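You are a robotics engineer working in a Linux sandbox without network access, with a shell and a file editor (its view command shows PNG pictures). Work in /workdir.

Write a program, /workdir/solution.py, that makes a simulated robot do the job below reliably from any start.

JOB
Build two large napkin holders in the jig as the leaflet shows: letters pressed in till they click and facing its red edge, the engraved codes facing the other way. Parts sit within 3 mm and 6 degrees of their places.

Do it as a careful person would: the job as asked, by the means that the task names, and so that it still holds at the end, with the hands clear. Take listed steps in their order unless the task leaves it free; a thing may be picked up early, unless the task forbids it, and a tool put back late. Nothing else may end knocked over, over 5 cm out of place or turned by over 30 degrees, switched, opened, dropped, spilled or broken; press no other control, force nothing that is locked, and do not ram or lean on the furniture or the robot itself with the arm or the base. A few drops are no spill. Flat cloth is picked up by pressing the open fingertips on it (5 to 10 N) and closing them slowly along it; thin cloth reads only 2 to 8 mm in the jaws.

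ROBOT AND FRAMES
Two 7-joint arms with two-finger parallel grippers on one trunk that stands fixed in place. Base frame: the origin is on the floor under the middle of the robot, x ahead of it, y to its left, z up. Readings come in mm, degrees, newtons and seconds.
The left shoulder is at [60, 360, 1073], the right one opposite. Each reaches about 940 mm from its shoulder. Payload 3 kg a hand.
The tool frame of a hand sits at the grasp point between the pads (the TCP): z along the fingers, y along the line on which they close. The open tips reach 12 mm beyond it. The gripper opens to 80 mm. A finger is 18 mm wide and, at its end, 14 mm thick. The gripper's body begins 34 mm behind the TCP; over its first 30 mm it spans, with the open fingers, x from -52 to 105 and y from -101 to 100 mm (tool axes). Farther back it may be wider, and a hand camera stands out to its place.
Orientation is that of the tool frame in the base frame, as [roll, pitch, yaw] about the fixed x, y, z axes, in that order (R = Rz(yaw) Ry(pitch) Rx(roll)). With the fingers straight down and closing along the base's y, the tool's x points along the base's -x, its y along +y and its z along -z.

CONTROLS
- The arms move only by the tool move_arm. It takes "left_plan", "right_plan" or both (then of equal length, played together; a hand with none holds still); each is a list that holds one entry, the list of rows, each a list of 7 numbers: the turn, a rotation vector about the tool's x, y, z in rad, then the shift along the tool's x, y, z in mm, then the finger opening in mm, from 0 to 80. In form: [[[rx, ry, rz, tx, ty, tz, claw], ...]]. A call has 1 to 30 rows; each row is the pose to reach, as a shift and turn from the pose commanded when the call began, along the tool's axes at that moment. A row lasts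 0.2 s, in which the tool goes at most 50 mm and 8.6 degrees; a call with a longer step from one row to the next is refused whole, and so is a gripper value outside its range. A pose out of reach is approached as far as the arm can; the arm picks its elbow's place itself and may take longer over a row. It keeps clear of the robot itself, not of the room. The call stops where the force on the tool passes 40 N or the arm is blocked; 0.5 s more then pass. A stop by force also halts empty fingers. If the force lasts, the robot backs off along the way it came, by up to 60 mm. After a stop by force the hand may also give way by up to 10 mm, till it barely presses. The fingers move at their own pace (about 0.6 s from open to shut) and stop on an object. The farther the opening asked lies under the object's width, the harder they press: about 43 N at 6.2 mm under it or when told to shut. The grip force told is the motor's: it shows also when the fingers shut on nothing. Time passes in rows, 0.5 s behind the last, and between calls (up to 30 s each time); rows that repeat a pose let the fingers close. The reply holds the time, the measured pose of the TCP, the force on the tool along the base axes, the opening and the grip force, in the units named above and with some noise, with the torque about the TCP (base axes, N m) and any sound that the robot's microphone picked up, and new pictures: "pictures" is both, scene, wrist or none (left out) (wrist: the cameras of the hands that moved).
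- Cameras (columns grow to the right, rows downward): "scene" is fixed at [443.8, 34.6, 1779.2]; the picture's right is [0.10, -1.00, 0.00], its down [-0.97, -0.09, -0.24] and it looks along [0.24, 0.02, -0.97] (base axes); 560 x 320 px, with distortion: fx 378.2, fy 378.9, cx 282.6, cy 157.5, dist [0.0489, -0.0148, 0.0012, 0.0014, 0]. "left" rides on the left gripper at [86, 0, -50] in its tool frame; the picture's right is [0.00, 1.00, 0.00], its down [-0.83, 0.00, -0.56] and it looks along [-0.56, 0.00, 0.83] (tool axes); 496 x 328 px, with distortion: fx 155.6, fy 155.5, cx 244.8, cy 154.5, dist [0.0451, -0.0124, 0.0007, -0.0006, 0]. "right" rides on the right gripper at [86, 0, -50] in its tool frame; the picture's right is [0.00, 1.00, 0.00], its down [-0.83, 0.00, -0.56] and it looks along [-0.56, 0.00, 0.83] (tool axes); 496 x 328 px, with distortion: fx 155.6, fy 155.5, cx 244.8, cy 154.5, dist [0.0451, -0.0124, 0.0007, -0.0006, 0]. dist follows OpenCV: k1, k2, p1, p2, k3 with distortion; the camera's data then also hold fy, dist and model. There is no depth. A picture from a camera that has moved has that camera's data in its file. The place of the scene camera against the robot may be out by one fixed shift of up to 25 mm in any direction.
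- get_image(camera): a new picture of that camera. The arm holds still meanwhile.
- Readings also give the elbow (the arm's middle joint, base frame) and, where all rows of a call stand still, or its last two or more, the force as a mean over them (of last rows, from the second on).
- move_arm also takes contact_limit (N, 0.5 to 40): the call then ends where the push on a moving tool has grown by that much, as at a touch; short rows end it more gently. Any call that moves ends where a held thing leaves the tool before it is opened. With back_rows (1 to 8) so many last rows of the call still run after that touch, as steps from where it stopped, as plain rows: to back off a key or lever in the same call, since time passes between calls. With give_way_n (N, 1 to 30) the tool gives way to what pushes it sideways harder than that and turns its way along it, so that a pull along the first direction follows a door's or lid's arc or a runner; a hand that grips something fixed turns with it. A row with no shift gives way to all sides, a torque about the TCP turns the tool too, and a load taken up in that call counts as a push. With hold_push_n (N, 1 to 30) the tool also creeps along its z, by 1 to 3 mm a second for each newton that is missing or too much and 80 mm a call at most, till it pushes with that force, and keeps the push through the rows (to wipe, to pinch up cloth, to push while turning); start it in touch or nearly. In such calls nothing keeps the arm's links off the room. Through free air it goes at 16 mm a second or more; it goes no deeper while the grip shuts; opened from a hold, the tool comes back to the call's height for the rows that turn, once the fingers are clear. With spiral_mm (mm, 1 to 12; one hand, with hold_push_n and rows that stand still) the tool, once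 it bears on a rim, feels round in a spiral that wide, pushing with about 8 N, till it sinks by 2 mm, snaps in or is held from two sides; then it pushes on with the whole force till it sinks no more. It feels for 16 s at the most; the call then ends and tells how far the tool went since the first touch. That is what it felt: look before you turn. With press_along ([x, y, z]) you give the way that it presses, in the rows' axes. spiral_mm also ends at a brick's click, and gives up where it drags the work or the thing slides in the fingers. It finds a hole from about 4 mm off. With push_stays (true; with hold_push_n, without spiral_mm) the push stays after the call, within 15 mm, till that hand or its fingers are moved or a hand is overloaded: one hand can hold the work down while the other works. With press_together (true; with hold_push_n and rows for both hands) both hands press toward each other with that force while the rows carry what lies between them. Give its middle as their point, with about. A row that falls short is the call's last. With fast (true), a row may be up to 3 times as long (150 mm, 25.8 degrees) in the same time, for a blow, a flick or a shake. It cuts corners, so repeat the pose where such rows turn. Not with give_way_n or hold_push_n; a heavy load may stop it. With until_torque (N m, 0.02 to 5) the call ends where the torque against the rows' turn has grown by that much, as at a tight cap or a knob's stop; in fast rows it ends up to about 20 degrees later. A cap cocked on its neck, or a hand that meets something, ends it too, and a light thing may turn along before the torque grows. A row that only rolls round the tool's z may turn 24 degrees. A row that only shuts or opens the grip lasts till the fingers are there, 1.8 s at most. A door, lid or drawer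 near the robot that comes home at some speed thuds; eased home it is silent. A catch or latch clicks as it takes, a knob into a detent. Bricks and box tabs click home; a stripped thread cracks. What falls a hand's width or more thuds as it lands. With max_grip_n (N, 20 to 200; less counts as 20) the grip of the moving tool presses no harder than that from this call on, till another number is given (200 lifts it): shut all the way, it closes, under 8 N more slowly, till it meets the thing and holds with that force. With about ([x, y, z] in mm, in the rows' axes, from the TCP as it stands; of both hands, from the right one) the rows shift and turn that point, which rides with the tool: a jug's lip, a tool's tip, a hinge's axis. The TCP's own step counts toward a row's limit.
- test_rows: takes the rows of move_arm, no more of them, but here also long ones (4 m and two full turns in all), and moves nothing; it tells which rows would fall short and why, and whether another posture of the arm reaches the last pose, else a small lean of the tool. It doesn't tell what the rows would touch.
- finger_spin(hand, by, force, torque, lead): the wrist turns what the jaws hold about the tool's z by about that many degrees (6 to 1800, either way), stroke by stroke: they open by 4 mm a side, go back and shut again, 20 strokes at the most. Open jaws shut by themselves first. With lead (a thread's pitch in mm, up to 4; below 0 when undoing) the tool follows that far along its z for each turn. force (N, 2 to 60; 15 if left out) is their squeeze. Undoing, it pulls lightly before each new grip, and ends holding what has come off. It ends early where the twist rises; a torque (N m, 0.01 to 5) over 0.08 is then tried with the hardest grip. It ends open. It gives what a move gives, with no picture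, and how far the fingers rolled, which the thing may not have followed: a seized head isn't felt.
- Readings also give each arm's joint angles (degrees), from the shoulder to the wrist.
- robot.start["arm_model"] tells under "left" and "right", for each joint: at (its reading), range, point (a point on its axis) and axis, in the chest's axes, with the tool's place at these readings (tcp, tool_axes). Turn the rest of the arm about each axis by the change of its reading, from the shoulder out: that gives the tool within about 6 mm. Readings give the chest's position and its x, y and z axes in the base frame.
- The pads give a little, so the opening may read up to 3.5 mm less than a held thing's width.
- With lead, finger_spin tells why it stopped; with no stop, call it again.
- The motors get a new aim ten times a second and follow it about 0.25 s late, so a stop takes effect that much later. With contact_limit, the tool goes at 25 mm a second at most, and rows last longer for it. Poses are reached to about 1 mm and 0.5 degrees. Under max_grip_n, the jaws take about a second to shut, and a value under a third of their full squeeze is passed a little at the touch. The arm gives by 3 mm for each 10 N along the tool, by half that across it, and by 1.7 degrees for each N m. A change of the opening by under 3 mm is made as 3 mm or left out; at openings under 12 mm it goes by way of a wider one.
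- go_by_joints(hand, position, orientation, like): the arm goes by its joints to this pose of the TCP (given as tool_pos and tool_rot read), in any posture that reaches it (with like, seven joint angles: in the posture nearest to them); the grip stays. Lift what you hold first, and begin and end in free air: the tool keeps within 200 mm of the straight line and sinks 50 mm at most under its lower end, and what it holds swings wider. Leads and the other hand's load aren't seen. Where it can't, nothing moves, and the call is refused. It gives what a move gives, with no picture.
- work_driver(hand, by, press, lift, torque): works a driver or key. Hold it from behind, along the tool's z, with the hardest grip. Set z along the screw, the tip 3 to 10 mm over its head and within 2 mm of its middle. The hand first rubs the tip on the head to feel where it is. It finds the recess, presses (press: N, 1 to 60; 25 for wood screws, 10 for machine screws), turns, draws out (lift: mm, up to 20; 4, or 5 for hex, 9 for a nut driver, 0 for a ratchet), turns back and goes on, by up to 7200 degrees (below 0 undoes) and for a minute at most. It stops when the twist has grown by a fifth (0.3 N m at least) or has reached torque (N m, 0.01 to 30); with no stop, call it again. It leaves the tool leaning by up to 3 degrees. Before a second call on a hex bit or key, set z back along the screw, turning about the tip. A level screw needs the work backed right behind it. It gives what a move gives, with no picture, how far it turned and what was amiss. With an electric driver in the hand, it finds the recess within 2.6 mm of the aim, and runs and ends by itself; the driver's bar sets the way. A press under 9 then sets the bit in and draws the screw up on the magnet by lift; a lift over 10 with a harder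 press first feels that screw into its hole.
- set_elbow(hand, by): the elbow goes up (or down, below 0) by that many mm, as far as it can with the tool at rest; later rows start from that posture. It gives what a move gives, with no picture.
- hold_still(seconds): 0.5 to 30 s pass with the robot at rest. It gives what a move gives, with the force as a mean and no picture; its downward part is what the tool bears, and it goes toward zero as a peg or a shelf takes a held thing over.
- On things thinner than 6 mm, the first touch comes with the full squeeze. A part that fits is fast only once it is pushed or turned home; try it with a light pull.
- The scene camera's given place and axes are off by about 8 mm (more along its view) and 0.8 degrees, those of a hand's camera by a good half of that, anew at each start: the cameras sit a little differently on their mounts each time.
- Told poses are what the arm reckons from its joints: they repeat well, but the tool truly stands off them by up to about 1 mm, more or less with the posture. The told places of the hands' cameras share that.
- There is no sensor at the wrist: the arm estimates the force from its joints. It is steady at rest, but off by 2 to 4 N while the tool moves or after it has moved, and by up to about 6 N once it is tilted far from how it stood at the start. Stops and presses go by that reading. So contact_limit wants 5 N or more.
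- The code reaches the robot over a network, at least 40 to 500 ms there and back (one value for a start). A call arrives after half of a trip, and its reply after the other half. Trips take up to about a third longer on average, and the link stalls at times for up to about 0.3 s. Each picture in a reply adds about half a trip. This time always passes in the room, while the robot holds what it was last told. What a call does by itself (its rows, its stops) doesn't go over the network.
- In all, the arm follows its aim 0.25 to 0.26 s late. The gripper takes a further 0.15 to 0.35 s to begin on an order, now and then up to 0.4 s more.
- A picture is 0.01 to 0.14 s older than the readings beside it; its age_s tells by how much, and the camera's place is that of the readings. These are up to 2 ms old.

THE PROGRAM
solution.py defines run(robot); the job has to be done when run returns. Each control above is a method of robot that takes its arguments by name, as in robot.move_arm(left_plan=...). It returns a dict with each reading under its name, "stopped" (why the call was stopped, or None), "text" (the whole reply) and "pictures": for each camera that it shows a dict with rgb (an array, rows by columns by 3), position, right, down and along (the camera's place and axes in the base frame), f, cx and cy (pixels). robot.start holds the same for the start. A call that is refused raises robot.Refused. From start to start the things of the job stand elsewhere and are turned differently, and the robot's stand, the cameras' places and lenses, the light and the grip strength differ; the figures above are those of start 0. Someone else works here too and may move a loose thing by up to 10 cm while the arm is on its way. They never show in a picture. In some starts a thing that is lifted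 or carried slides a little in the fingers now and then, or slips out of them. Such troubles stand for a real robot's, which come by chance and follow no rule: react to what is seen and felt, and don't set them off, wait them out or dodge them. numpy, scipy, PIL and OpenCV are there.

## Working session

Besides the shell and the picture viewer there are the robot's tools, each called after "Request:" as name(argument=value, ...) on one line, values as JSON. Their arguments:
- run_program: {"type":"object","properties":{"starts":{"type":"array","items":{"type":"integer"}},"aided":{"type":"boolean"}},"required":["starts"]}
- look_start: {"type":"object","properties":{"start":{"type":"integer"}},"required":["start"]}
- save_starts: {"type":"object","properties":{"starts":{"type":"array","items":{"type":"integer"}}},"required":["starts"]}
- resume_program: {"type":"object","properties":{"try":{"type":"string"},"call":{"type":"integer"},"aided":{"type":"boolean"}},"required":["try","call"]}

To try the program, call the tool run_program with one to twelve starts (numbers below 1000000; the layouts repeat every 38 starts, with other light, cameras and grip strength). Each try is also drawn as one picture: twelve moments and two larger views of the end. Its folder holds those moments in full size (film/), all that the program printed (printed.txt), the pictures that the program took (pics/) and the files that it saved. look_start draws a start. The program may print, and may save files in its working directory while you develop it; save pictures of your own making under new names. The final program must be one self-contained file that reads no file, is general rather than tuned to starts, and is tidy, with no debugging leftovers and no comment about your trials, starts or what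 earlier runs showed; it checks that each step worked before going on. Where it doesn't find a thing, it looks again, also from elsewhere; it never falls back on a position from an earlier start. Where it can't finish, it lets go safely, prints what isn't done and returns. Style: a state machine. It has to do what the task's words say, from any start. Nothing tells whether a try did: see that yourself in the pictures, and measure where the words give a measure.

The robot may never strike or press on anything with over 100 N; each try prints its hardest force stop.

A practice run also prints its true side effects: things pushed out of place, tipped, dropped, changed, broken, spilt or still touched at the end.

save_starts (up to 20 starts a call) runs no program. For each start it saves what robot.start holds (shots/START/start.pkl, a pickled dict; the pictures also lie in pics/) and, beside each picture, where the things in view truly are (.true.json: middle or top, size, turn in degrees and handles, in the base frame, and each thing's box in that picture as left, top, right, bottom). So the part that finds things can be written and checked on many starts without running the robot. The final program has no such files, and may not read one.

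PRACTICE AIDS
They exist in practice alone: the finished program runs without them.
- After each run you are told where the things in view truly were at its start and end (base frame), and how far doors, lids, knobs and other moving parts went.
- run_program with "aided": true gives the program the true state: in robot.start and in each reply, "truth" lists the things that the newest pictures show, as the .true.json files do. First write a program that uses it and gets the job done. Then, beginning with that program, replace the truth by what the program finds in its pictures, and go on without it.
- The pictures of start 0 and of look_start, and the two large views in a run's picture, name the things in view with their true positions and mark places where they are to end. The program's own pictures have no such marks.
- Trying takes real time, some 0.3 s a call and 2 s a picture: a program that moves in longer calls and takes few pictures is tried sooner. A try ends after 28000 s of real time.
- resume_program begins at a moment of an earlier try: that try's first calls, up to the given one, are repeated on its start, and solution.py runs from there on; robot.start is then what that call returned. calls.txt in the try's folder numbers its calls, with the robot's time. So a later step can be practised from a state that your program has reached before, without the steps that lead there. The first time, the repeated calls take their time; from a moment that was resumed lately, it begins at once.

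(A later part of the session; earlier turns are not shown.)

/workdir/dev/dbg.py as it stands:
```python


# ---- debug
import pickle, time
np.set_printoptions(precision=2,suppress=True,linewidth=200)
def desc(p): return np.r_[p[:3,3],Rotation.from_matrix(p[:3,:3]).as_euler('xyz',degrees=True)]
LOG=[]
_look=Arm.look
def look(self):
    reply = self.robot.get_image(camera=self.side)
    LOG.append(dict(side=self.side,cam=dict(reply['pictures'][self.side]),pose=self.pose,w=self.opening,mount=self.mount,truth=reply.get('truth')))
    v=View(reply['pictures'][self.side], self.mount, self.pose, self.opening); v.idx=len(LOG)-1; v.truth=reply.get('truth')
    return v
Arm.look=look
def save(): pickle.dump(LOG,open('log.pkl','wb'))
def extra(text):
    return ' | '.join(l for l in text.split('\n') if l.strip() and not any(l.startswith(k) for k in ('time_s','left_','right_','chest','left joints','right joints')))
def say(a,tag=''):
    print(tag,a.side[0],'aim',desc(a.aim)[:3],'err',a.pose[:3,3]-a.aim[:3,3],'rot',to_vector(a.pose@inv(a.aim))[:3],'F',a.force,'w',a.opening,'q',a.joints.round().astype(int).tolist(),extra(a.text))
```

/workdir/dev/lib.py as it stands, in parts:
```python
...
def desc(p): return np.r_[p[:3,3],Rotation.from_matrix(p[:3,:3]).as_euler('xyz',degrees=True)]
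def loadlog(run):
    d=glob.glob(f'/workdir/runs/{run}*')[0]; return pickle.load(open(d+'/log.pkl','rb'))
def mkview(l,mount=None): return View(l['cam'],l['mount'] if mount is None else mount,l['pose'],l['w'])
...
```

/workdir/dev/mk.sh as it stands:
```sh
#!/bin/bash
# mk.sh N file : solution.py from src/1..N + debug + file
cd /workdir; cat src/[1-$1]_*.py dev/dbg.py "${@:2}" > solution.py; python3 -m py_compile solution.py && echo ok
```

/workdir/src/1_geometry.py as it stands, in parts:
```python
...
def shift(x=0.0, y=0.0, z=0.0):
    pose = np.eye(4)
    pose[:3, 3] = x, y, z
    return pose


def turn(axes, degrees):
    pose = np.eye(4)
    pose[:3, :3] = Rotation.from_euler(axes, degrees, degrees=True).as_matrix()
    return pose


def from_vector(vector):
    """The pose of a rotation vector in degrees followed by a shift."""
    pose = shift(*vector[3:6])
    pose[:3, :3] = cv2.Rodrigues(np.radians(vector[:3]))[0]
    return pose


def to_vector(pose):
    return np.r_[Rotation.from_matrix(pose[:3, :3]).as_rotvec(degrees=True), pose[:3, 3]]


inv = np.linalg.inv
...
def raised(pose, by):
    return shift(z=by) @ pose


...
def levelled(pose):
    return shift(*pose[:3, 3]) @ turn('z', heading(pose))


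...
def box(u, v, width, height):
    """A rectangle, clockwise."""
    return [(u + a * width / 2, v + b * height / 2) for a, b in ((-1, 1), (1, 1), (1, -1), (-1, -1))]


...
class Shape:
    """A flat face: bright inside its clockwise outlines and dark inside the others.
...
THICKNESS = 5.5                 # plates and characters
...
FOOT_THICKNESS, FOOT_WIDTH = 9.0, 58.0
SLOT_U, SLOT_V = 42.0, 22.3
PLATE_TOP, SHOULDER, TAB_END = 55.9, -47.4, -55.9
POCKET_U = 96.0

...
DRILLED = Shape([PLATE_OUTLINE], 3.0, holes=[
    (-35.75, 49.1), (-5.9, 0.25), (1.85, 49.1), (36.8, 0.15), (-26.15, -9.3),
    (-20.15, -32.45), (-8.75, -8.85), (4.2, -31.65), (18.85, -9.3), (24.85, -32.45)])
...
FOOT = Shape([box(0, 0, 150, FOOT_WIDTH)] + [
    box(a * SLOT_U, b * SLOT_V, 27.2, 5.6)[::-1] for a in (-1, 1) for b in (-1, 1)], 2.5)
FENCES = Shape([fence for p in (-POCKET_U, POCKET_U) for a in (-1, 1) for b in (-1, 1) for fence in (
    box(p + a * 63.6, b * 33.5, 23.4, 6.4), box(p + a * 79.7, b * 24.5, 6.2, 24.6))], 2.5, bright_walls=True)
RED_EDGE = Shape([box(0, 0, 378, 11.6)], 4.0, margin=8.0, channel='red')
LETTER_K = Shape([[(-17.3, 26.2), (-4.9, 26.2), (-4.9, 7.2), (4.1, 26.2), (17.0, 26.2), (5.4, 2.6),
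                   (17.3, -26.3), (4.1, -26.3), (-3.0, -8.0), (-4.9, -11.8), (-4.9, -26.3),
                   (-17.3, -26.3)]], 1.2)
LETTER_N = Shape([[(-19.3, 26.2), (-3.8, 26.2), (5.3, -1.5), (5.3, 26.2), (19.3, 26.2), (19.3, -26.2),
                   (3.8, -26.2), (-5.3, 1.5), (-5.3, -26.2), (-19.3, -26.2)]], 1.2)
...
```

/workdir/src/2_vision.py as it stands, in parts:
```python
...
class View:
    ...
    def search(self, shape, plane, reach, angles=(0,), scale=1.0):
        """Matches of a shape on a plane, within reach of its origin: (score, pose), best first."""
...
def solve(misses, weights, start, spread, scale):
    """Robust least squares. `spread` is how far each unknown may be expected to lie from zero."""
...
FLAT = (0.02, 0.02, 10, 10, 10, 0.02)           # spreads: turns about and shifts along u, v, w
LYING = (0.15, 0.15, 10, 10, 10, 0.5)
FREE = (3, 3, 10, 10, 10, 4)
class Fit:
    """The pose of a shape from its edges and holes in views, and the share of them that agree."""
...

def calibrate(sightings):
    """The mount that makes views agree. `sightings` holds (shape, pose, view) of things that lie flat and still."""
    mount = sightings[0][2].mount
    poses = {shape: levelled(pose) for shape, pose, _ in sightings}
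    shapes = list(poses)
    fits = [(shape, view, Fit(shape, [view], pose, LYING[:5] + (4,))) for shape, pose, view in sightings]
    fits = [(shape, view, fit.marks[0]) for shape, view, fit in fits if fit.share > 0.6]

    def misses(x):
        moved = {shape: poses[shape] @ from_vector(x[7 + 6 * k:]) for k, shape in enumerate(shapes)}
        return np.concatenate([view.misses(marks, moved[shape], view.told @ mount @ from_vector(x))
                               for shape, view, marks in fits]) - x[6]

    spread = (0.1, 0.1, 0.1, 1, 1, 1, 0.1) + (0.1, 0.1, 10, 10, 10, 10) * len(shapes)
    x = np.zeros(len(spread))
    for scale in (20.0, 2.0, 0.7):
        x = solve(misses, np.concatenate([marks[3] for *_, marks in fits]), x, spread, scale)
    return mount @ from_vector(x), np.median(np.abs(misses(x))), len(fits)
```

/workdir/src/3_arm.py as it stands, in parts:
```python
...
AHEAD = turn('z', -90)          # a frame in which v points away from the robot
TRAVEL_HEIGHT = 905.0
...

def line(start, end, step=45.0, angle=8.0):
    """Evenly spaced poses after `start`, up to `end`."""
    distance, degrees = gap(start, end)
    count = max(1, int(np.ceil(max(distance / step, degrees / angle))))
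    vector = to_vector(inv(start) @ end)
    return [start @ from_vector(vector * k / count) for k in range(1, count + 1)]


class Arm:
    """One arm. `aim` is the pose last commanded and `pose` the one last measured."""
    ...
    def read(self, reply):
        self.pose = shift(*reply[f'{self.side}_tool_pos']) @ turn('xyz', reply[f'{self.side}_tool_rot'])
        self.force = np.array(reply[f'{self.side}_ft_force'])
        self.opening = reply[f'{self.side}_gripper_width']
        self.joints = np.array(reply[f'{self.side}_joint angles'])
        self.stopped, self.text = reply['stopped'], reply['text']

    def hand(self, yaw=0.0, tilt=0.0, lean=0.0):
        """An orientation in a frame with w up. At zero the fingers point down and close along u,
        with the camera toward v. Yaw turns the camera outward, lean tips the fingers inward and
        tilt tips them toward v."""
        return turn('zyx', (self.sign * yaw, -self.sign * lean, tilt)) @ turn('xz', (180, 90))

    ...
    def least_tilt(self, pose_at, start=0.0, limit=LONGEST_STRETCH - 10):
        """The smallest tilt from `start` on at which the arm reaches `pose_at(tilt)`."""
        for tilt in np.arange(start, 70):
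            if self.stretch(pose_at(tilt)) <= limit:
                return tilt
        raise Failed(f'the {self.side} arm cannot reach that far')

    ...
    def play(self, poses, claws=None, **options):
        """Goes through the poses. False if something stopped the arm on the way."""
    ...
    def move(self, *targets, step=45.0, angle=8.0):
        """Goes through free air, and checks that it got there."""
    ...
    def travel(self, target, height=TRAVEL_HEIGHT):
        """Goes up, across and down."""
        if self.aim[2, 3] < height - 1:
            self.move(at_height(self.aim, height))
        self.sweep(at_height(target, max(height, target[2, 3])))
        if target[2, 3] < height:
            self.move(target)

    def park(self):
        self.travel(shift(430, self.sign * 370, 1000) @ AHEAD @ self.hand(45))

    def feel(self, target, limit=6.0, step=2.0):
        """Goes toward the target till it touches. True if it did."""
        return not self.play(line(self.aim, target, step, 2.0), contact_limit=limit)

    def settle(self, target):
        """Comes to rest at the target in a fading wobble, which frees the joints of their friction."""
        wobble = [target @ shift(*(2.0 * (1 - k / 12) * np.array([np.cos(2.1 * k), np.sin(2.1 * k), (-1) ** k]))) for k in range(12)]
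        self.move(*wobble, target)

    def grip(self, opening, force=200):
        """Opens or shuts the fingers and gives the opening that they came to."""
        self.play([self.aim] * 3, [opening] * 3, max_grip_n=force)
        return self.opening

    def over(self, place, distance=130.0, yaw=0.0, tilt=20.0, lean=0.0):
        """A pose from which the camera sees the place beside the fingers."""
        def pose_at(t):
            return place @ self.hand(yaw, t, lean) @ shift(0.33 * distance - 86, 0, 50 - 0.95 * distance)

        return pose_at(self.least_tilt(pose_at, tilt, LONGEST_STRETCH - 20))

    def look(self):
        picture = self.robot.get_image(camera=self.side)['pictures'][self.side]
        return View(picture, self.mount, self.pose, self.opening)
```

```bash
cd /workdir && python3 - <<'E'
p='src/2_vision.py'; s=open(p).read()
i=s.index('def calibrate')
s=s[:i]+'''def calibrate(sightings):
    """The mount that makes views agree, and the scatter in pixels that is left.

    `sightings` holds (shape, view, fit) of things that lie flat and still. Each view may also be
    a little off by itself, as the arm's told poses are.
    """
    poses = {shape: levelled(fit.pose) for shape, _, fit in sightings}
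    views = list(dict.fromkeys(view for _, view, _ in sightings))

    def misses(x):
        mount, *errors = [from_vector(vector) for vector in x[1:].reshape(-1, 6)]
        things = {shape: pose @ error for (shape, pose), error in zip(poses.items(), errors)}
        cameras = {view: view.told @ error @ mount for view, error in zip(views, errors[len(poses):])}
        return np.concatenate([view.misses(fit.marks[0], things[shape], cameras[view]) for shape, view, fit in sightings]) - x[0]

    spread = (0.5,) + (0.4, 0.4, 0.4, 4, 4, 4) + (0.1, 0.1, 10, 10, 10, 10) * len(poses) + (0.07, 0.07, 0.07, 0.35, 0.35, 0.35) * len(views)
    x = np.zeros(len(spread))
    for scale in (20.0, 0.7):
        x = solve(misses, 0.2 * np.concatenate([fit.marks[0][3] for *_, fit in sightings]), x, spread, scale)
    return from_vector(x[1:7]), np.median(np.abs(misses(x)))
'''
open(p,'w').write(s)
E
cat > dev/t2.py <<'E'
exec(open('/workdir/dev/lib.py').read())
import time
for st,F,cy in ((36,505,-45),(17,655,55),(5,505,105)):
    log=loadlog(f'016_start{st}')[1:]; J=shift(F+200.5,cy,748)@AHEAD
    for s,ls in ((1,log[:13]),(-1,log[13:])):
        vs=[mkview(l) for l in ls]; S=[]
        parts=[(LETTER_K,J@shift(-s*141,-129.5,12.3)),(LETTER_N,J@shift(-s*69,-129.5,12.3))]
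        for v in vs[:11]:
            for sh,g in parts:
                sc,p=v.search(sh,g,20)[0]; f=Fit(sh,[v],p,(.7,.7,10,10,10,5))
                if f.share>.6: S.append((sh,v,f))
        t=time.time(); M,sc=calibrate(S); print(st,s,to_vector(M),'%.2f'%sc,len(S),'%.1fs'%(time.time()-t))
        for v in vs: v.mount=M
        for sh,g in parts:
            f=Fit(sh,vs[:11],g,LYING[:5]+(4,)); e=np.array([desc(inv(g)@Fit(sh,[v],f.pose,FLAT).pose)[[0,1,5]] for v in vs[:11]])
            print('    ',desc(inv(g)@f.pose),'%.2f %.2f'%(f.bloom,f.share),e.std(0))
        f=Fit(FENCES,vs[11:],J@shift(0,0,5),LYING[:5]+(3,)); print('     jig',desc(inv(J)@f.pose),f.share)
E
python3 dev/t2.py
```

```text
36 1 [ 0.2   0.18  0.26 -2.69  4.59 -1.06] 0.10 22 1.0s
     [-0.38  0.59  0.63 -0.11  0.3   0.03] 0.35 0.94 [0.18 0.24 0.07]
     [-0.7   0.49  0.31 -0.08  0.01 -0.12] 0.39 0.89 [0.23 0.25 0.07]
     jig [ 0.38 -0.07  4.6   0.04  0.22 -0.01] 0.9545454545454546
36 -1 [ 0.35  0.41  0.41  4.36 -0.78 -2.2 ] 0.09 22 1.4s
     [ 0.01 -0.18 -0.03  0.01 -0.11  0.26] 0.32 0.97 [0.17 0.11 0.08]
     [-0.15 -0.52  0.01  0.03  0.19  0.13] 0.32 0.95 [0.16 0.15 0.05]
     jig [-1.44 -0.79  5.11 -0.07 -0.06  0.23] 0.9292929292929293
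17 1 [-0.13 -0.27 -0.25  0.46 -2.3   3.02] 0.10 22 1.1s
     [ 0.54 -0.58  2.38  0.07  0.15 -0.12] 0.22 0.85 [0.21 0.41 0.05]
     [-0.19 -0.96  2.45  0.06 -0.01 -0.13] 0.26 0.83 [0.25 0.44 0.11]
     jig [ 0.89 -1.42  6.28 -0.06  0.22 -0.15] 0.9562289562289562
17 -1 [-0.21 -0.34  0.14  2.61 -1.87  3.25] 0.11 22 0.9s
     [-0.64  1.22  0.28 -0.09  0.12  0.11] 0.34 0.95 [0.15 0.16 0.07]
     [-0.76  1.04  0.4   0.07  0.06  0.03] 0.35 0.94 [0.21 0.23 0.07]
     jig [-1.62  0.97  4.78 -0.21 -0.27 -0.03] 0.9696969696969697
5 1 [-0.05  0.37  0.23 -1.47  4.09  4.47] 0.11 22 1.0s
     [ 0.82 -0.46  0.75 -0.08  0.12 -0.09] 0.48 0.95 [0.13 0.14 0.04]
     [ 0.72 -0.73  0.55 -0.09 -0.22 -0.23] 0.49 0.91 [0.21 0.14 0.05]
     jig [ 1.71 -1.02  5.26 -0.11  0.26 -0.1 ] 0.946969696969697
5 -1 [-0.55  0.09 -0.03  4.24  0.23 -5.75] 0.11 22 1.0s
     [-0.34  1.27 -0.22 -0.26 -0.05  0.02] 0.33 0.97 [0.14 0.15 0.08]
     [-0.49  1.2  -0.3   0.07  0.16 -0.08] 0.33 0.94 [0.12 0.12 0.06]
     jig [-1.31  1.24  4.28 -0.16 -0.15 -0.08] 0.9595959595959596
```

```bash
cd /workdir && python3 - <<'E'
p='src/1_geometry.py'; s=open(p).read()
i=s.index('FENCES = '); j=s.index('RED_EDGE')
s=s[:i]+'''FENCES = Shape([fence for a in (-1, 1) for b in (-1, 1) for fence in (
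    box(a * 63.6, b * 33.5, 23.4, 6.4), box(a * 79.7, b * 24.5, 6.2, 24.6))], 2.5, bright_walls=True)
'''+s[j:]
s=s.replace("POCKET_U = 96.0","POCKET_U, FENCE_HEIGHT = 95.0, 5.0")
open(p,'w').write(s)
p='src/3_arm.py'; s=open(p).read()
s=s.replace('''def line(start''','''def by_corner(pose, side):
    """The tool's pose that puts a corner of the fingertips, toward the camera (1) or away from it (-1), at `pose`."""
    return pose @ shift(-9 * side, 0, -12)


def line(start''')
open(p,'w').write(s)
E
cat > src/4_job.py <<'E'


# ---------------------------------------------------------------- the job

UPRIGHT = turn('x', 90)         # a plate that stands with its face toward the red edge


class Kit:
    """The parts and the pocket on one side, with the arm on that side and the other as its helper."""

    def __init__(self, arm, helper, jig):
        self.arm, self.helper, self.jig = arm, helper, jig
        self.out = -arm.sign
        self.pocket = self.place(POCKET_U, 0, 0)

    def place(self, outward, v, w):
        return self.jig @ shift(self.out * outward, v, w)

    def calibrate(self):
        arm = self.arm
        letters = {LETTER_K: self.place(141, -129.5, 12.3), LETTER_N: self.place(69, -129.5, 12.3)}
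        sightings = []
        for outward, distance, *angles in CALIBRATION_VIEWS:
            arm.travel(arm.over(self.place(outward, -129.5, 12.3), distance, *angles), 0 if sightings else TRAVEL_HEIGHT)
            view = arm.look()
            for shape, place in letters.items():
                fit = Fit(shape, [view], view.search(shape, place, 20)[0][1], (0.7, 0.7, 10, 10, 10, 5))
                if fit.share > 0.6:
                    sightings.append((shape, view, fit))
        arm.mount, scatter = calibrate(sightings)
        print('mount', to_vector(arm.mount), scatter, len(sightings))

    def measure_pocket(self):
        arm = self.arm
        views = []
        for distance, *angles in ((150, 0, 30), (130, 90, 10, -10)):
            arm.travel(arm.over(self.pocket @ shift(0, -10), distance, *angles), 860)
            views.append(arm.look())
        top = views[0].search(FENCES, raised(self.pocket, FENCE_HEIGHT), 15, (-2, 0, 2))[0][1]
        fit = Fit(FENCES, views, top, LYING[:5] + (3,))
        self.pocket = raised(levelled(fit.pose), -FENCE_HEIGHT)
        self.jig = self.pocket @ shift(-self.out * POCKET_U)
        print('pocket', desc(self.pocket), fit.share)

    def find(self, shape, place, distance=150.0, height=TRAVEL_HEIGHT, spread=LYING, **angles):
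        arm = self.arm
        arm.travel(arm.over(place, distance, **angles), height)
        view = arm.look()
        score, pose = view.search(shape, place, 25, (-10, -5, 0, 5, 10))[0]
        fit = Fit(shape, [view], pose, spread)
        print('find', desc(fit.pose), round(score, 2), round(fit.share, 2), fit.holes)
        return fit.pose

    def lay_foot(self):
        arm = self.arm
        foot = levelled(self.find(FOOT, self.place(315, -200.5, 14.6), 170, yaw=180, tilt=0))
        arm.grip(0)
        start, end = (by_corner(foot @ shift(0, v, -6) @ arm.hand(180, 10), 1) for v in (34, 22))
        arm.travel(start, 0)
        arm.move(end, step=3)
        say(arm, 'nudged')
        arm.move(raised(start, 25))
        arm.grip(80)
        foot = levelled(self.find(FOOT, foot @ shift(0, -8), 170, 0, yaw=180, tilt=0))
        grasp = by_corner(foot @ shift(self.out * 10, -7, -6) @ arm.hand(90, 3, 20), 1)
        arm.travel(grasp)
        say(arm, 'at foot')
        arm.grip(0)
        say(arm, 'shut')
        held = inv(arm.pose) @ foot @ shift(0, -7)
        arm.move(shift(-15, 0, 30) @ arm.aim)
        fit = Fit(FOOT, [arm.look()], arm.pose @ held, FREE, 10)
        print('held', desc(inv(arm.pose @ held) @ fit.pose), fit.share)
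        held = inv(arm.pose) @ fit.pose

        def pose_at(tilt):
            return self.pocket @ shift(0, -29.3) @ turn('x', tilt) @ shift(0, 29, FOOT_THICKNESS) @ inv(held)

        tilt = arm.least_tilt(pose_at, 1)
        arm.travel(raised(pose_at(tilt), 25))
        fit = Fit(FOOT, [arm.look()], arm.pose @ held, FREE, 10)
        print('held', tilt, desc(inv(arm.pose @ held) @ fit.pose), fit.share)
        held = inv(arm.pose) @ fit.pose
        arm.settle(raised(pose_at(tilt), 10))
        arm.feel(raised(pose_at(tilt), -4))
        say(arm, 'down')
        print('left to go', desc(inv(self.pocket) @ arm.pose @ inv(pose_at(tilt)) @ self.pocket))
        arm.play([raised(arm.pose, 0.5)])
        arm.grip(62)
        arm.move(raised(arm.aim, 30))
        arm.grip(80)
        self.foot = self.find(FOOT, raised(self.pocket, FOOT_THICKNESS), 140, 0, FREE, tilt=25)
        print('foot in pocket', desc(inv(self.pocket) @ self.foot))

    def stand_drilled(self):
        """The helper lifts its drilled plate by a tab and hands it to this kit's arm."""
        arm, giver = self.arm, self.helper
        other = self.other
        plate = levelled(other.find(DRILLED, other.place(315, 22.5, 51.3) @ shift(0, 0), 140, tilt=25))
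        tab = plate @ shift(other.out * SLOT_U, SHOULDER - 1.5, -9)

        def pose_at(tilt):
            return tab @ giver.hand(0, tilt) @ shift(-9, 0, -12)

        tilt = giver.least_tilt(pose_at, 0)
        giver.grip(40)
        giver.travel(pose_at(tilt), 880)
        say(giver, f'tab {tilt}')
        giver.grip(0)
        say(giver, 'shut')
        held = inv(giver.pose) @ plate
        giver.move(raised(giver.aim, 20))
        fit = Fit(DRILLED, [giver.look()], giver.pose @ held, FREE, 6)
        print('held', desc(inv(giver.pose @ held) @ fit.pose), fit.share, fit.holes)
        held = inv(giver.pose) @ fit.pose
        meeting = shift(600, 0, 940) @ AHEAD @ UPRIGHT
        giver.travel(meeting @ inv(held), 920)
        fit = Fit(DRILLED, [giver.look()], giver.pose @ held, FREE, 6)
        print('held', desc(inv(giver.pose @ held) @ fit.pose), fit.share, fit.holes)
        say(giver, 'meeting')
        plate = fit.pose
        grasp = plate @ shift(self.out * 48, PLATE_TOP - 12, -THICKNESS / 2) @ inv(UPRIGHT) @ arm.hand(90, 0, 35)
        arm.grip(30)
        arm.travel(grasp @ shift(0, 0, -50))
        arm.look()
        arm.move(grasp)
        giver.look()
        arm.grip(0)
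        say(arm, 'taken'); say(giver)
        giver.grip(40)
        giver.move(giver.aim @ shift(0, 0, -70))
        held = inv(arm.pose) @ plate
        fit = Fit(DRILLED, [giver.look()], arm.pose @ held, FREE, 6)
        print('held', desc(inv(arm.pose @ held) @ fit.pose), fit.share, fit.holes)
        self.insert(DRILLED, held, -SLOT_V)

    def insert(self, shape, held, v):
        arm, helper = self.arm, self.helper
        helper.park(); helper.grip(80)
        seat = levelled(self.foot) @ shift(0, v - THICKNESS / 2, -SHOULDER) @ UPRIGHT
        arm.travel(raised(seat, 22) @ inv(held), 1010)
        say(arm, 'hover')
        arm.look()
        helper.travel(helper.over(seat @ inv(UPRIGHT) @ shift(-self.out * 20, 0, -10), 200, 0, 60, 15))
        view = helper.look()
        plate, foot = Fit(shape, [view], arm.pose @ held, FREE, 6), Fit(FOOT, [view], self.foot, LYING, 6)
        print('plate', desc(inv(arm.pose @ held) @ plate.pose), plate.share, plate.holes, 'foot', desc(inv(self.foot) @ foot.pose), foot.share)
        error = to_vector(inv(arm.pose @ held) @ self.foot @ inv(foot.pose) @ plate.pose)
        held = held @ from_vector(error * (0, 0, 1, 1, 1, 0))
        arm.settle(raised(seat, 12) @ inv(held))
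        F0 = arm.force
        for z in np.arange(10, -12, -1.5):
            arm.play([raised(seat, z) @ inv(held)] * 3)
            print('  ', z, desc(inv(seat) @ arm.pose @ held), arm.force - F0, extra(arm.text))
            if (arm.force - F0)[2] > 25:
                break
        helper.look()
        arm.move(raised(arm.pose, 0.2))
        arm.grip(20)
        arm.move(arm.aim @ shift(0, 0, -50))
        view = helper.look()
        plate, foot = Fit(shape, [view], seat, FREE, 6), Fit(FOOT, [view], self.foot, LYING, 6)
        print('standing', desc(inv(foot.pose) @ plate.pose), plate.share, plate.holes, foot.share)
        helper.park(); arm.park(); arm.grip(80)


CALIBRATION_VIEWS = [(105, 200, 0, 20), (150, 110, 0, 20), (55, 110, 0, 20), (105, 120, 0, -5), (105, 130, 0, 45),
                     (105, 120, 45, 10), (105, 120, 90, 0, -15), (105, 120, 90, 0, 15), (105, 120, 135, 0),
                     (135, 110, 180, -10), (75, 110, 180, -10)]


def survey(arm):
    arm.travel(shift(560, 60 * arm.sign, 1000) @ AHEAD @ arm.hand(0, 25))
    view = arm.look()
    pose = view.search(RED_EDGE, shift(730, 0, 748) @ AHEAD, 200, (-6, -3, 0, 3, 6), 0.5)[0][1]
    return Fit(RED_EDGE, [view], pose, FLAT).pose @ shift(0, 46.4)
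E
cat > dev/e9.py <<'E'
def run(robot):
    try: main(robot)
    finally: save()
def main(robot):
    arms=L,R=Arm(robot,'left'),Arm(robot,'right')
    for a in arms: a.park(); a.grip(80)
    jig=survey(L)
    kits=Kit(L,R,jig),Kit(R,L,jig); kits[0].other,kits[1].other=kits[1],kits[0]
    for k in kits: k.calibrate(); k.measure_pocket(); k.lay_foot(); k.arm.park()
    for k in kits: k.stand_drilled()
    pickle.dump([(k.arm.mount,k.jig,k.pocket,k.foot) for k in kits],open('state.pkl','wb'))
E
dev/mk.sh 4 dev/e9.py
```

```text
ok
```

Request:
run_program(starts=[36], aided=true)

```text
start 36: the program ran to its end; ended at 402 s after 250 calls; force stops 0; side effects: none; picture: runs/017_start36/film.png
truly, at the start (base frame, mm): large slotted foot middle [505.0, 270.0, 758.0], turned -90.0 degrees; large engraved plate middle [595.0, 270.0, 804.0], turned -90.0 degrees; large drilled plate middle [728.0, 270.0, 797.0], turned -90.0 degrees; large slotted foot middle [505.0, -360.0, 758.0], turned -90.0 degrees; large engraved plate middle [595.0, -360.0, 804.0], turned -90.0 degrees; large drilled plate middle [728.0, -360.0, 797.0], turned -90.0 degrees; large letter k middle [576.0, 96.0, 755.0], turned -90.0 degrees; large letter n middle [576.0, 24.0, 755.0], turned -90.0 degrees; large digit eight middle [508.0, 60.0, 755.0], turned -90.0 degrees; large digit five middle [508.0, 112.0, 755.0], turned -90.0 degrees; large digit eight middle [508.0, 8.0, 755.0], turned -90.0 degrees; large letter k middle [576.0, -186.0, 755.0], turned -90.0 degrees; large letter n middle [576.0, -114.0, 755.0], turned -90.0 degrees; large digit eight middle [508.0, -98.0, 755.0], turned -90.0 degrees; large digit five middle [508.0, -202.0, 755.0],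 turned -90.0 degrees; large digit eight middle [508.0, -150.0, 755.0], turned -90.0 degrees
truly, at the end (base frame, mm): large slotted foot middle [705.0, 50.0, 753.0], turned -90.0 degrees; large engraved plate middle [595.0, 270.0, 804.0], turned -90.0 degrees; large drilled plate middle [683.0, -141.0, 805.0], turned -90.0 degrees; large slotted foot middle [706.0, -141.0, 753.0], turned -90.0 degrees; large engraved plate middle [595.0, -360.0, 804.0], turned -90.0 degrees; large drilled plate middle [678.0, 24.0, 814.0], turned -91.0 degrees; large letter k middle [576.0, 96.0, 755.0], turned -90.0 degrees; large letter n middle [576.0, 24.0, 755.0], turned -90.0 degrees; large digit eight middle [508.0, 60.0, 755.0], turned -90.0 degrees; large digit five middle [508.0, 112.0, 755.0], turned -90.0 degrees; large digit eight middle [508.0, 8.0, 755.0], turned -90.0 degrees; large letter k middle [576.0, -186.0, 755.0], turned -90.0 degrees; large letter n middle [576.0, -114.0, 755.0], turned -90.0 degrees; large digit eight middle [508.0, -98.0, 755.0], turned -90.0 degrees; large digit five middle [508.0, -202.0, 755.0], turned -90.0 degrees; large digit eight middle [508.0, -150.0, 755.0], turned -90.0 degrees
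-9.5 [ 0.18 -9.79  1.22 -0.06 -0.13 -0.01] [-1.4  2.1  1.5] 
   -11.0 [  0.48 -11.69   1.32  -0.06  -0.13  -0.01] [-0.4  2.   1. ] 
standing [  2.   -17.44  42.59  79.85   0.73   0.49] 0.4491017964071856 2 0.26153846153846155
find [728.1  270.75 799.56  -0.13   0.07 -90.06] 0.77 0.95 10
tab 0 l aim [670.24 312.82 802.56] err [-1.24 -0.22 -0.86] rot [ 0.1  -0.1  -0.14] F [0.2 1.  0.7] w 39.6 q [24, 36, -20, 112, 20, 34, -189] 
shut l aim [670.24 312.82 802.56] err [-1.14 -0.32 -1.06] rot [ 0.1  -0.1  -0.14] F [0.2 1.2 0.7] w 26.4 q [24, 36, -20, 112, 20, 34, -189] 
held [-0.19 -0.04 -0.09 -0.15  0.07 -0.4 ] 0.4657534246575342 8
held [-0.12 -0.51 -0.77  0.01  0.15  0.09] 0.3972602739726027 8
meeting l aim [598.17  41.08 880.7 ] err [-1.37  0.62 -0.2 ] rot [ 0.14  0.09 -0.13] F [-1.1 -0.6  0.1] w 26.4 q [35, 32, 7, 129, -138, 78, -15] 
taken r aim [602.23 -47.44 983.04] err [ 0.87 -0.86  0.06] rot [-0.45  0.41  0.22] F [-1.4 -1.4 -0.2] w 5.2 q [40, 16, -17, 116, 53, 47, -103] 
 l aim [598.17  41.08 880.7 ] err [-1.37  0.62 -0.2 ] rot [ 0.14  0.09 -0.13] F [-1.1 -0.6  0.1] w 26.4 q [35, 32, 7, 129, -138, 78, -15] 
held [-0.68  0.08 -1.74  0.08  0.78 -0.18] 0.646551724137931 8
hover r aim [ 683.07 -188.7   870.4 ] err [ 0.53 -1.3  -0.6 ] rot [-0.05  0.42 -0.28] F [-2.5  1.   1. ] w 5.2 q [27, 34, -21, 105, 60, 55, -122] 
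plate [-0.74  0.08 -1.73 -0.35 -0.12 -0.08] 0.3473053892215569 10 foot [ 0.95  1.52  0.42  0.   -0.03 -0.32] 0.5230769230769231
   10.0 [ 0.6   9.65 -0.14 -0.42 -0.28 -0.06] [-0.3 -0.7  0.6] 
   8.5 [ 0.63  8.74 -0.04 -0.42 -0.28 -0.16] [ 0.1 -0.5  1.6] 
   7.0 [-0.05  7.02 -0.15 -0.41 -0.28 -0.26] [-0.7  0.5  0.7] 
   5.5 [ 0.    5.13 -0.5  -0.17 -0.35 -0.06] [-0.5  0.5  1.1] 
   4.0 [-0.07  4.41 -0.52 -0.09 -0.31 -0.16] [ 0.2  1.1 -0.6] 
   2.5 [-0.22  2.84 -0.62 -0.09 -0.31  0.04] [-0.1  1.  -1.8] 
   1.0 [-0.07  1.01 -0.42 -0.09 -0.31 -0.16] [-1.1  2.9  2.2] 
   -0.5 [-0.09  0.83 -0.42 -0.09 -0.31 -0.06] [-1.7  2.5  4.2] 
   -2.0 [ 0.    0.82 -0.54 -0.   -0.36 -0.06] [-1.6  3.1  8.4] 
   -3.5 [-0.09  0.83 -0.92 -0.09 -0.31 -0.06] [-2.2  2.2 10.6] 
   -5.0 [ 0.1   0.82 -1.04 -0.   -0.36 -0.06] [-2.1  3.1 12.4] 
   -6.5 [ 0.13  0.81 -1.22 -0.09 -0.31 -0.16] [-2.6  3.2 16.3] 
   -8.0 [ 0.13  0.81 -1.62 -0.09 -0.31 -0.16] [-3.   3.3 18.3] 
   -9.5 [ 0.21  0.72 -1.84 -0.   -0.36 -0.06] [-3.2  2.3 22. ] 
   -11.0 [ 0.13  0.91 -2.24 -0.   -0.36 -0.16] [-3.5  2.2 24.1] 
standing [  0.33 -25.55  48.32  89.99   0.03  -0.25] 0.5688622754491018 10 0.3
```

```bash
cd /workdir && head -48 runs/017*/printed.txt | cut -c1-220
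```

```text
mount [ 0.19  0.11  0.34 -2.71  4.6  -1.12] 0.10435578310870999 22
pocket [705.32  50.8  748.49   0.     0.   -90.2 ] 0.9717514124293786
find [505.76 270.54 762.59  -0.03   0.02 -90.2 ] 0.94 1.0 0
nudged l aim [534.54 270.44 769.97] err [-0.24  0.26  0.43] rot [-0.  -0.1 -0.1] F [1.  0.  0.2] w 0.0 q [19, 26, -6, 144, 10, 0, 4] 
find [497.24 270.44 762.8   -0.05   0.05 -90.07] 0.93 1.0 0
at foot l aim [489.49 276.1  771.13] err [ 0.11  0.4  -0.03] rot [-0.23  0.09 -0.07] F [1.4 0.5 2.4] w 79.8 q [21, 22, -8, 142, 71, 24, -146] 
shut l aim [489.49 276.1  771.13] err [-0.39 -0.2  -0.13] rot [-0.23  0.09 -0.07] F [0.7 1.1 2. ] w 57.0 q [21, 22, -8, 142, 72, 24, -146] 
held [-0.1  -1.41  0.3   0.04  0.12 -0.2 ] 0.8053097345132744
held 1 [ 0.07  0.48  0.1  -0.08 -0.01  0.04] 0.7723214285714286
down l aim [704.5   56.24 766.38] err [-0.3  -0.34  0.02] rot [-0.01  0.1  -0.09] F [-0.4 -0.1  3.4] w 57.0 q [27, 50, -4, 92, 40, 32, -99] stopped in row 6 (left hand): the force on the tool changed by as much as was as
left to go [ 0.34 -0.34  0.62 -0.1  -0.01 -0.09]
find [705.53  50.27 757.9   -0.28   0.03 -90.17] 0.88 1.0 0
foot in pocket [ 0.52  0.21  9.41 -0.28  0.03  0.03]
mount [ 0.35  0.42  0.37  4.27 -0.91 -1.93] 0.09734399141589001 22
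pocket [ 705.08 -139.68  747.77    0.      0.    -89.73] 0.9891891891891892
find [ 504.73 -360.23  761.81   -0.05    0.03  -89.69] 0.94 1.0 0
nudged r aim [ 533.5  -360.08  769.19] err [-0.7  -0.62  0.21] rot [-0.1   0.3  -0.13] F [-0.4  1.6  0.5] w 0.0 q [-4, 25, 1, 145, -14, 0, 11] 
find [ 495.72 -360.01  762.08   -0.02    0.01  -89.86] 0.93 1.0 0
at foot r aim [ 487.98 -365.67  770.42] err [-0.98 -0.33 -0.22] rot [-0.28  0.18 -0.07] F [-0.9  0.   1. ] w 80.0 q [-19, 22, 17, 145, 49, 18, -141] 
shut r aim [ 487.98 -365.67  770.42] err [-0.68 -0.33  0.18] rot [-0.28  0.18 -0.07] F [-0.9  1.7  3.9] w 57.2 q [-19, 22, 17, 145, 49, 18, -141] 
held [ 0.62 -1.11  0.31  0.11 -0.05 -0.15] 0.9459459459459459
held 1 [-0.2  -0.05 -0.12 -0.01 -0.02  0.08] 0.8063063063063063
down r aim [ 704.26 -145.24  766.6 ] err [-0.46 -0.56 -0.1 ] rot [-0.05  0.24 -0.13] F [-0.5  2.4  0.7] w 57.2 q [1, 48, 17, 101, 14, 26, -92] stopped in row 7 (right hand): the force on the tool changed by as much as wa
left to go [ 0.57 -0.52  0.9  -0.24 -0.05 -0.13]
find [ 704.31 -139.76  757.04   -0.2    -0.    -89.77] 0.92 1.0 0
foot in pocket [ 0.08 -0.77  9.26 -0.2  -0.   -0.04]
find [ 727.9  -359.16  799.34   -0.02   -0.02  -89.72] 0.81 0.94 10
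tab 0 r aim [ 670.21 -401.45  802.34] err [-1.41 -1.05 -0.04] rot [-0.2   0.3  -0.08] F [-0.7  0.   0.5] w 40.0 q [2, 34, -6, 113, 6, 33, -188] 
shut r aim [ 670.21 -401.45  802.34] err [-1.41 -0.95 -0.04] rot [-0.2   0.3  -0.08] F [-0.6  0.   1. ] w 26.4 q [2, 34, -6, 113, 6, 33, -188] 
held [-1.28 -0.52  2.82  4.04 -0.52  2.19] 0.6944444444444444 2
held [-11.72 -37.27 -21.52  -1.11  10.04 -17.93] 0.2184873949579832 2
meeting r aim [595.99 -41.95 879.69] err [ 1.11 -0.75  0.21] rot [-0.25  0.33 -0.23] F [-4.6 -1.9  3.2] w 26.4 q [20, 31, 21, 130, -140, 76, -19] 
taken l aim [618.6  43.3 958.9] err [-1.2 -0.1  0.5] rot [-0.07  0.6  -0.94] F [-4.3  4.3  6.9] w 10.0 q [53, 21, -27, 113, 35, 42, -78] 
 r aim [595.99 -41.95 879.69] err [ 1.11 -0.75  0.21] rot [-0.25  0.33 -0.23] F [-4.6 -1.9  3.2] w 26.4 q [20, 31, 21, 130, -140, 76, -19] 
held [ 5.74  3.82 12.48 13.42  7.13  1.26] 0.17365269461077845 1
hover l aim [682.19  98.6  871.68] err [-0.79 -0.6  -0.68] rot [ 0.09 -0.21 -0.21] F [-0.7 -0.9 -1.6] w 5.2 q [35, 37, -21, 102, 63, 52, -117] 
plate [-2.35 -4.44 -1.19 -2.67 -2.29  4.13] 0.17365269461077845 0 foot [-0.7  -0.75 -0.51  0.09 -0.08  0.42] 0.7038461538461539
   10.0 [ 0.18  9.51  1.12 -0.06 -0.13 -0.01] [-0.2  0.9  2.5] 
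   8.5 [ 0.58  8.01  1.02 -0.06 -0.13 -0.01] [0.  2.3 2.1] 
   7.0 [ 0.28  6.71  0.82 -0.06 -0.13 -0.01] [-1.3  1.2  1.6] 
   5.5 [ 0.38  5.41  1.22 -0.06 -0.13 -0.01] [-1.5  1.5  2.1] 
   4.0 [ 0.58  3.61  1.02 -0.06 -0.13 -0.01] [-1.7  1.1  0.9] 
   2.5 [ 0.58  2.01  1.02 -0.06 -0.13 -0.01] [-0.8  0.6  1. ] 
   1.0 [ 0.48  0.91  0.92 -0.06 -0.13 -0.01] [-0.2  0.2  0.9] 
   -0.5 [ 0.58 -0.89  1.02 -0.06 -0.13 -0.01] [0.7 1.5 1.4] 
   -2.0 [ 0.68 -1.89  0.82 -0.06 -0.13 -0.01] [0.3 1.  0.7] 
   -3.5 [ 0.68 -3.59  0.92 -0.06 -0.13 -0.01] [ 0.5  0.7 -0.1] 
   -5.0 [ 0.68 -5.39  1.02 -0.06 -0.13 -0.01] [1.3 0.5 1.2] 
```

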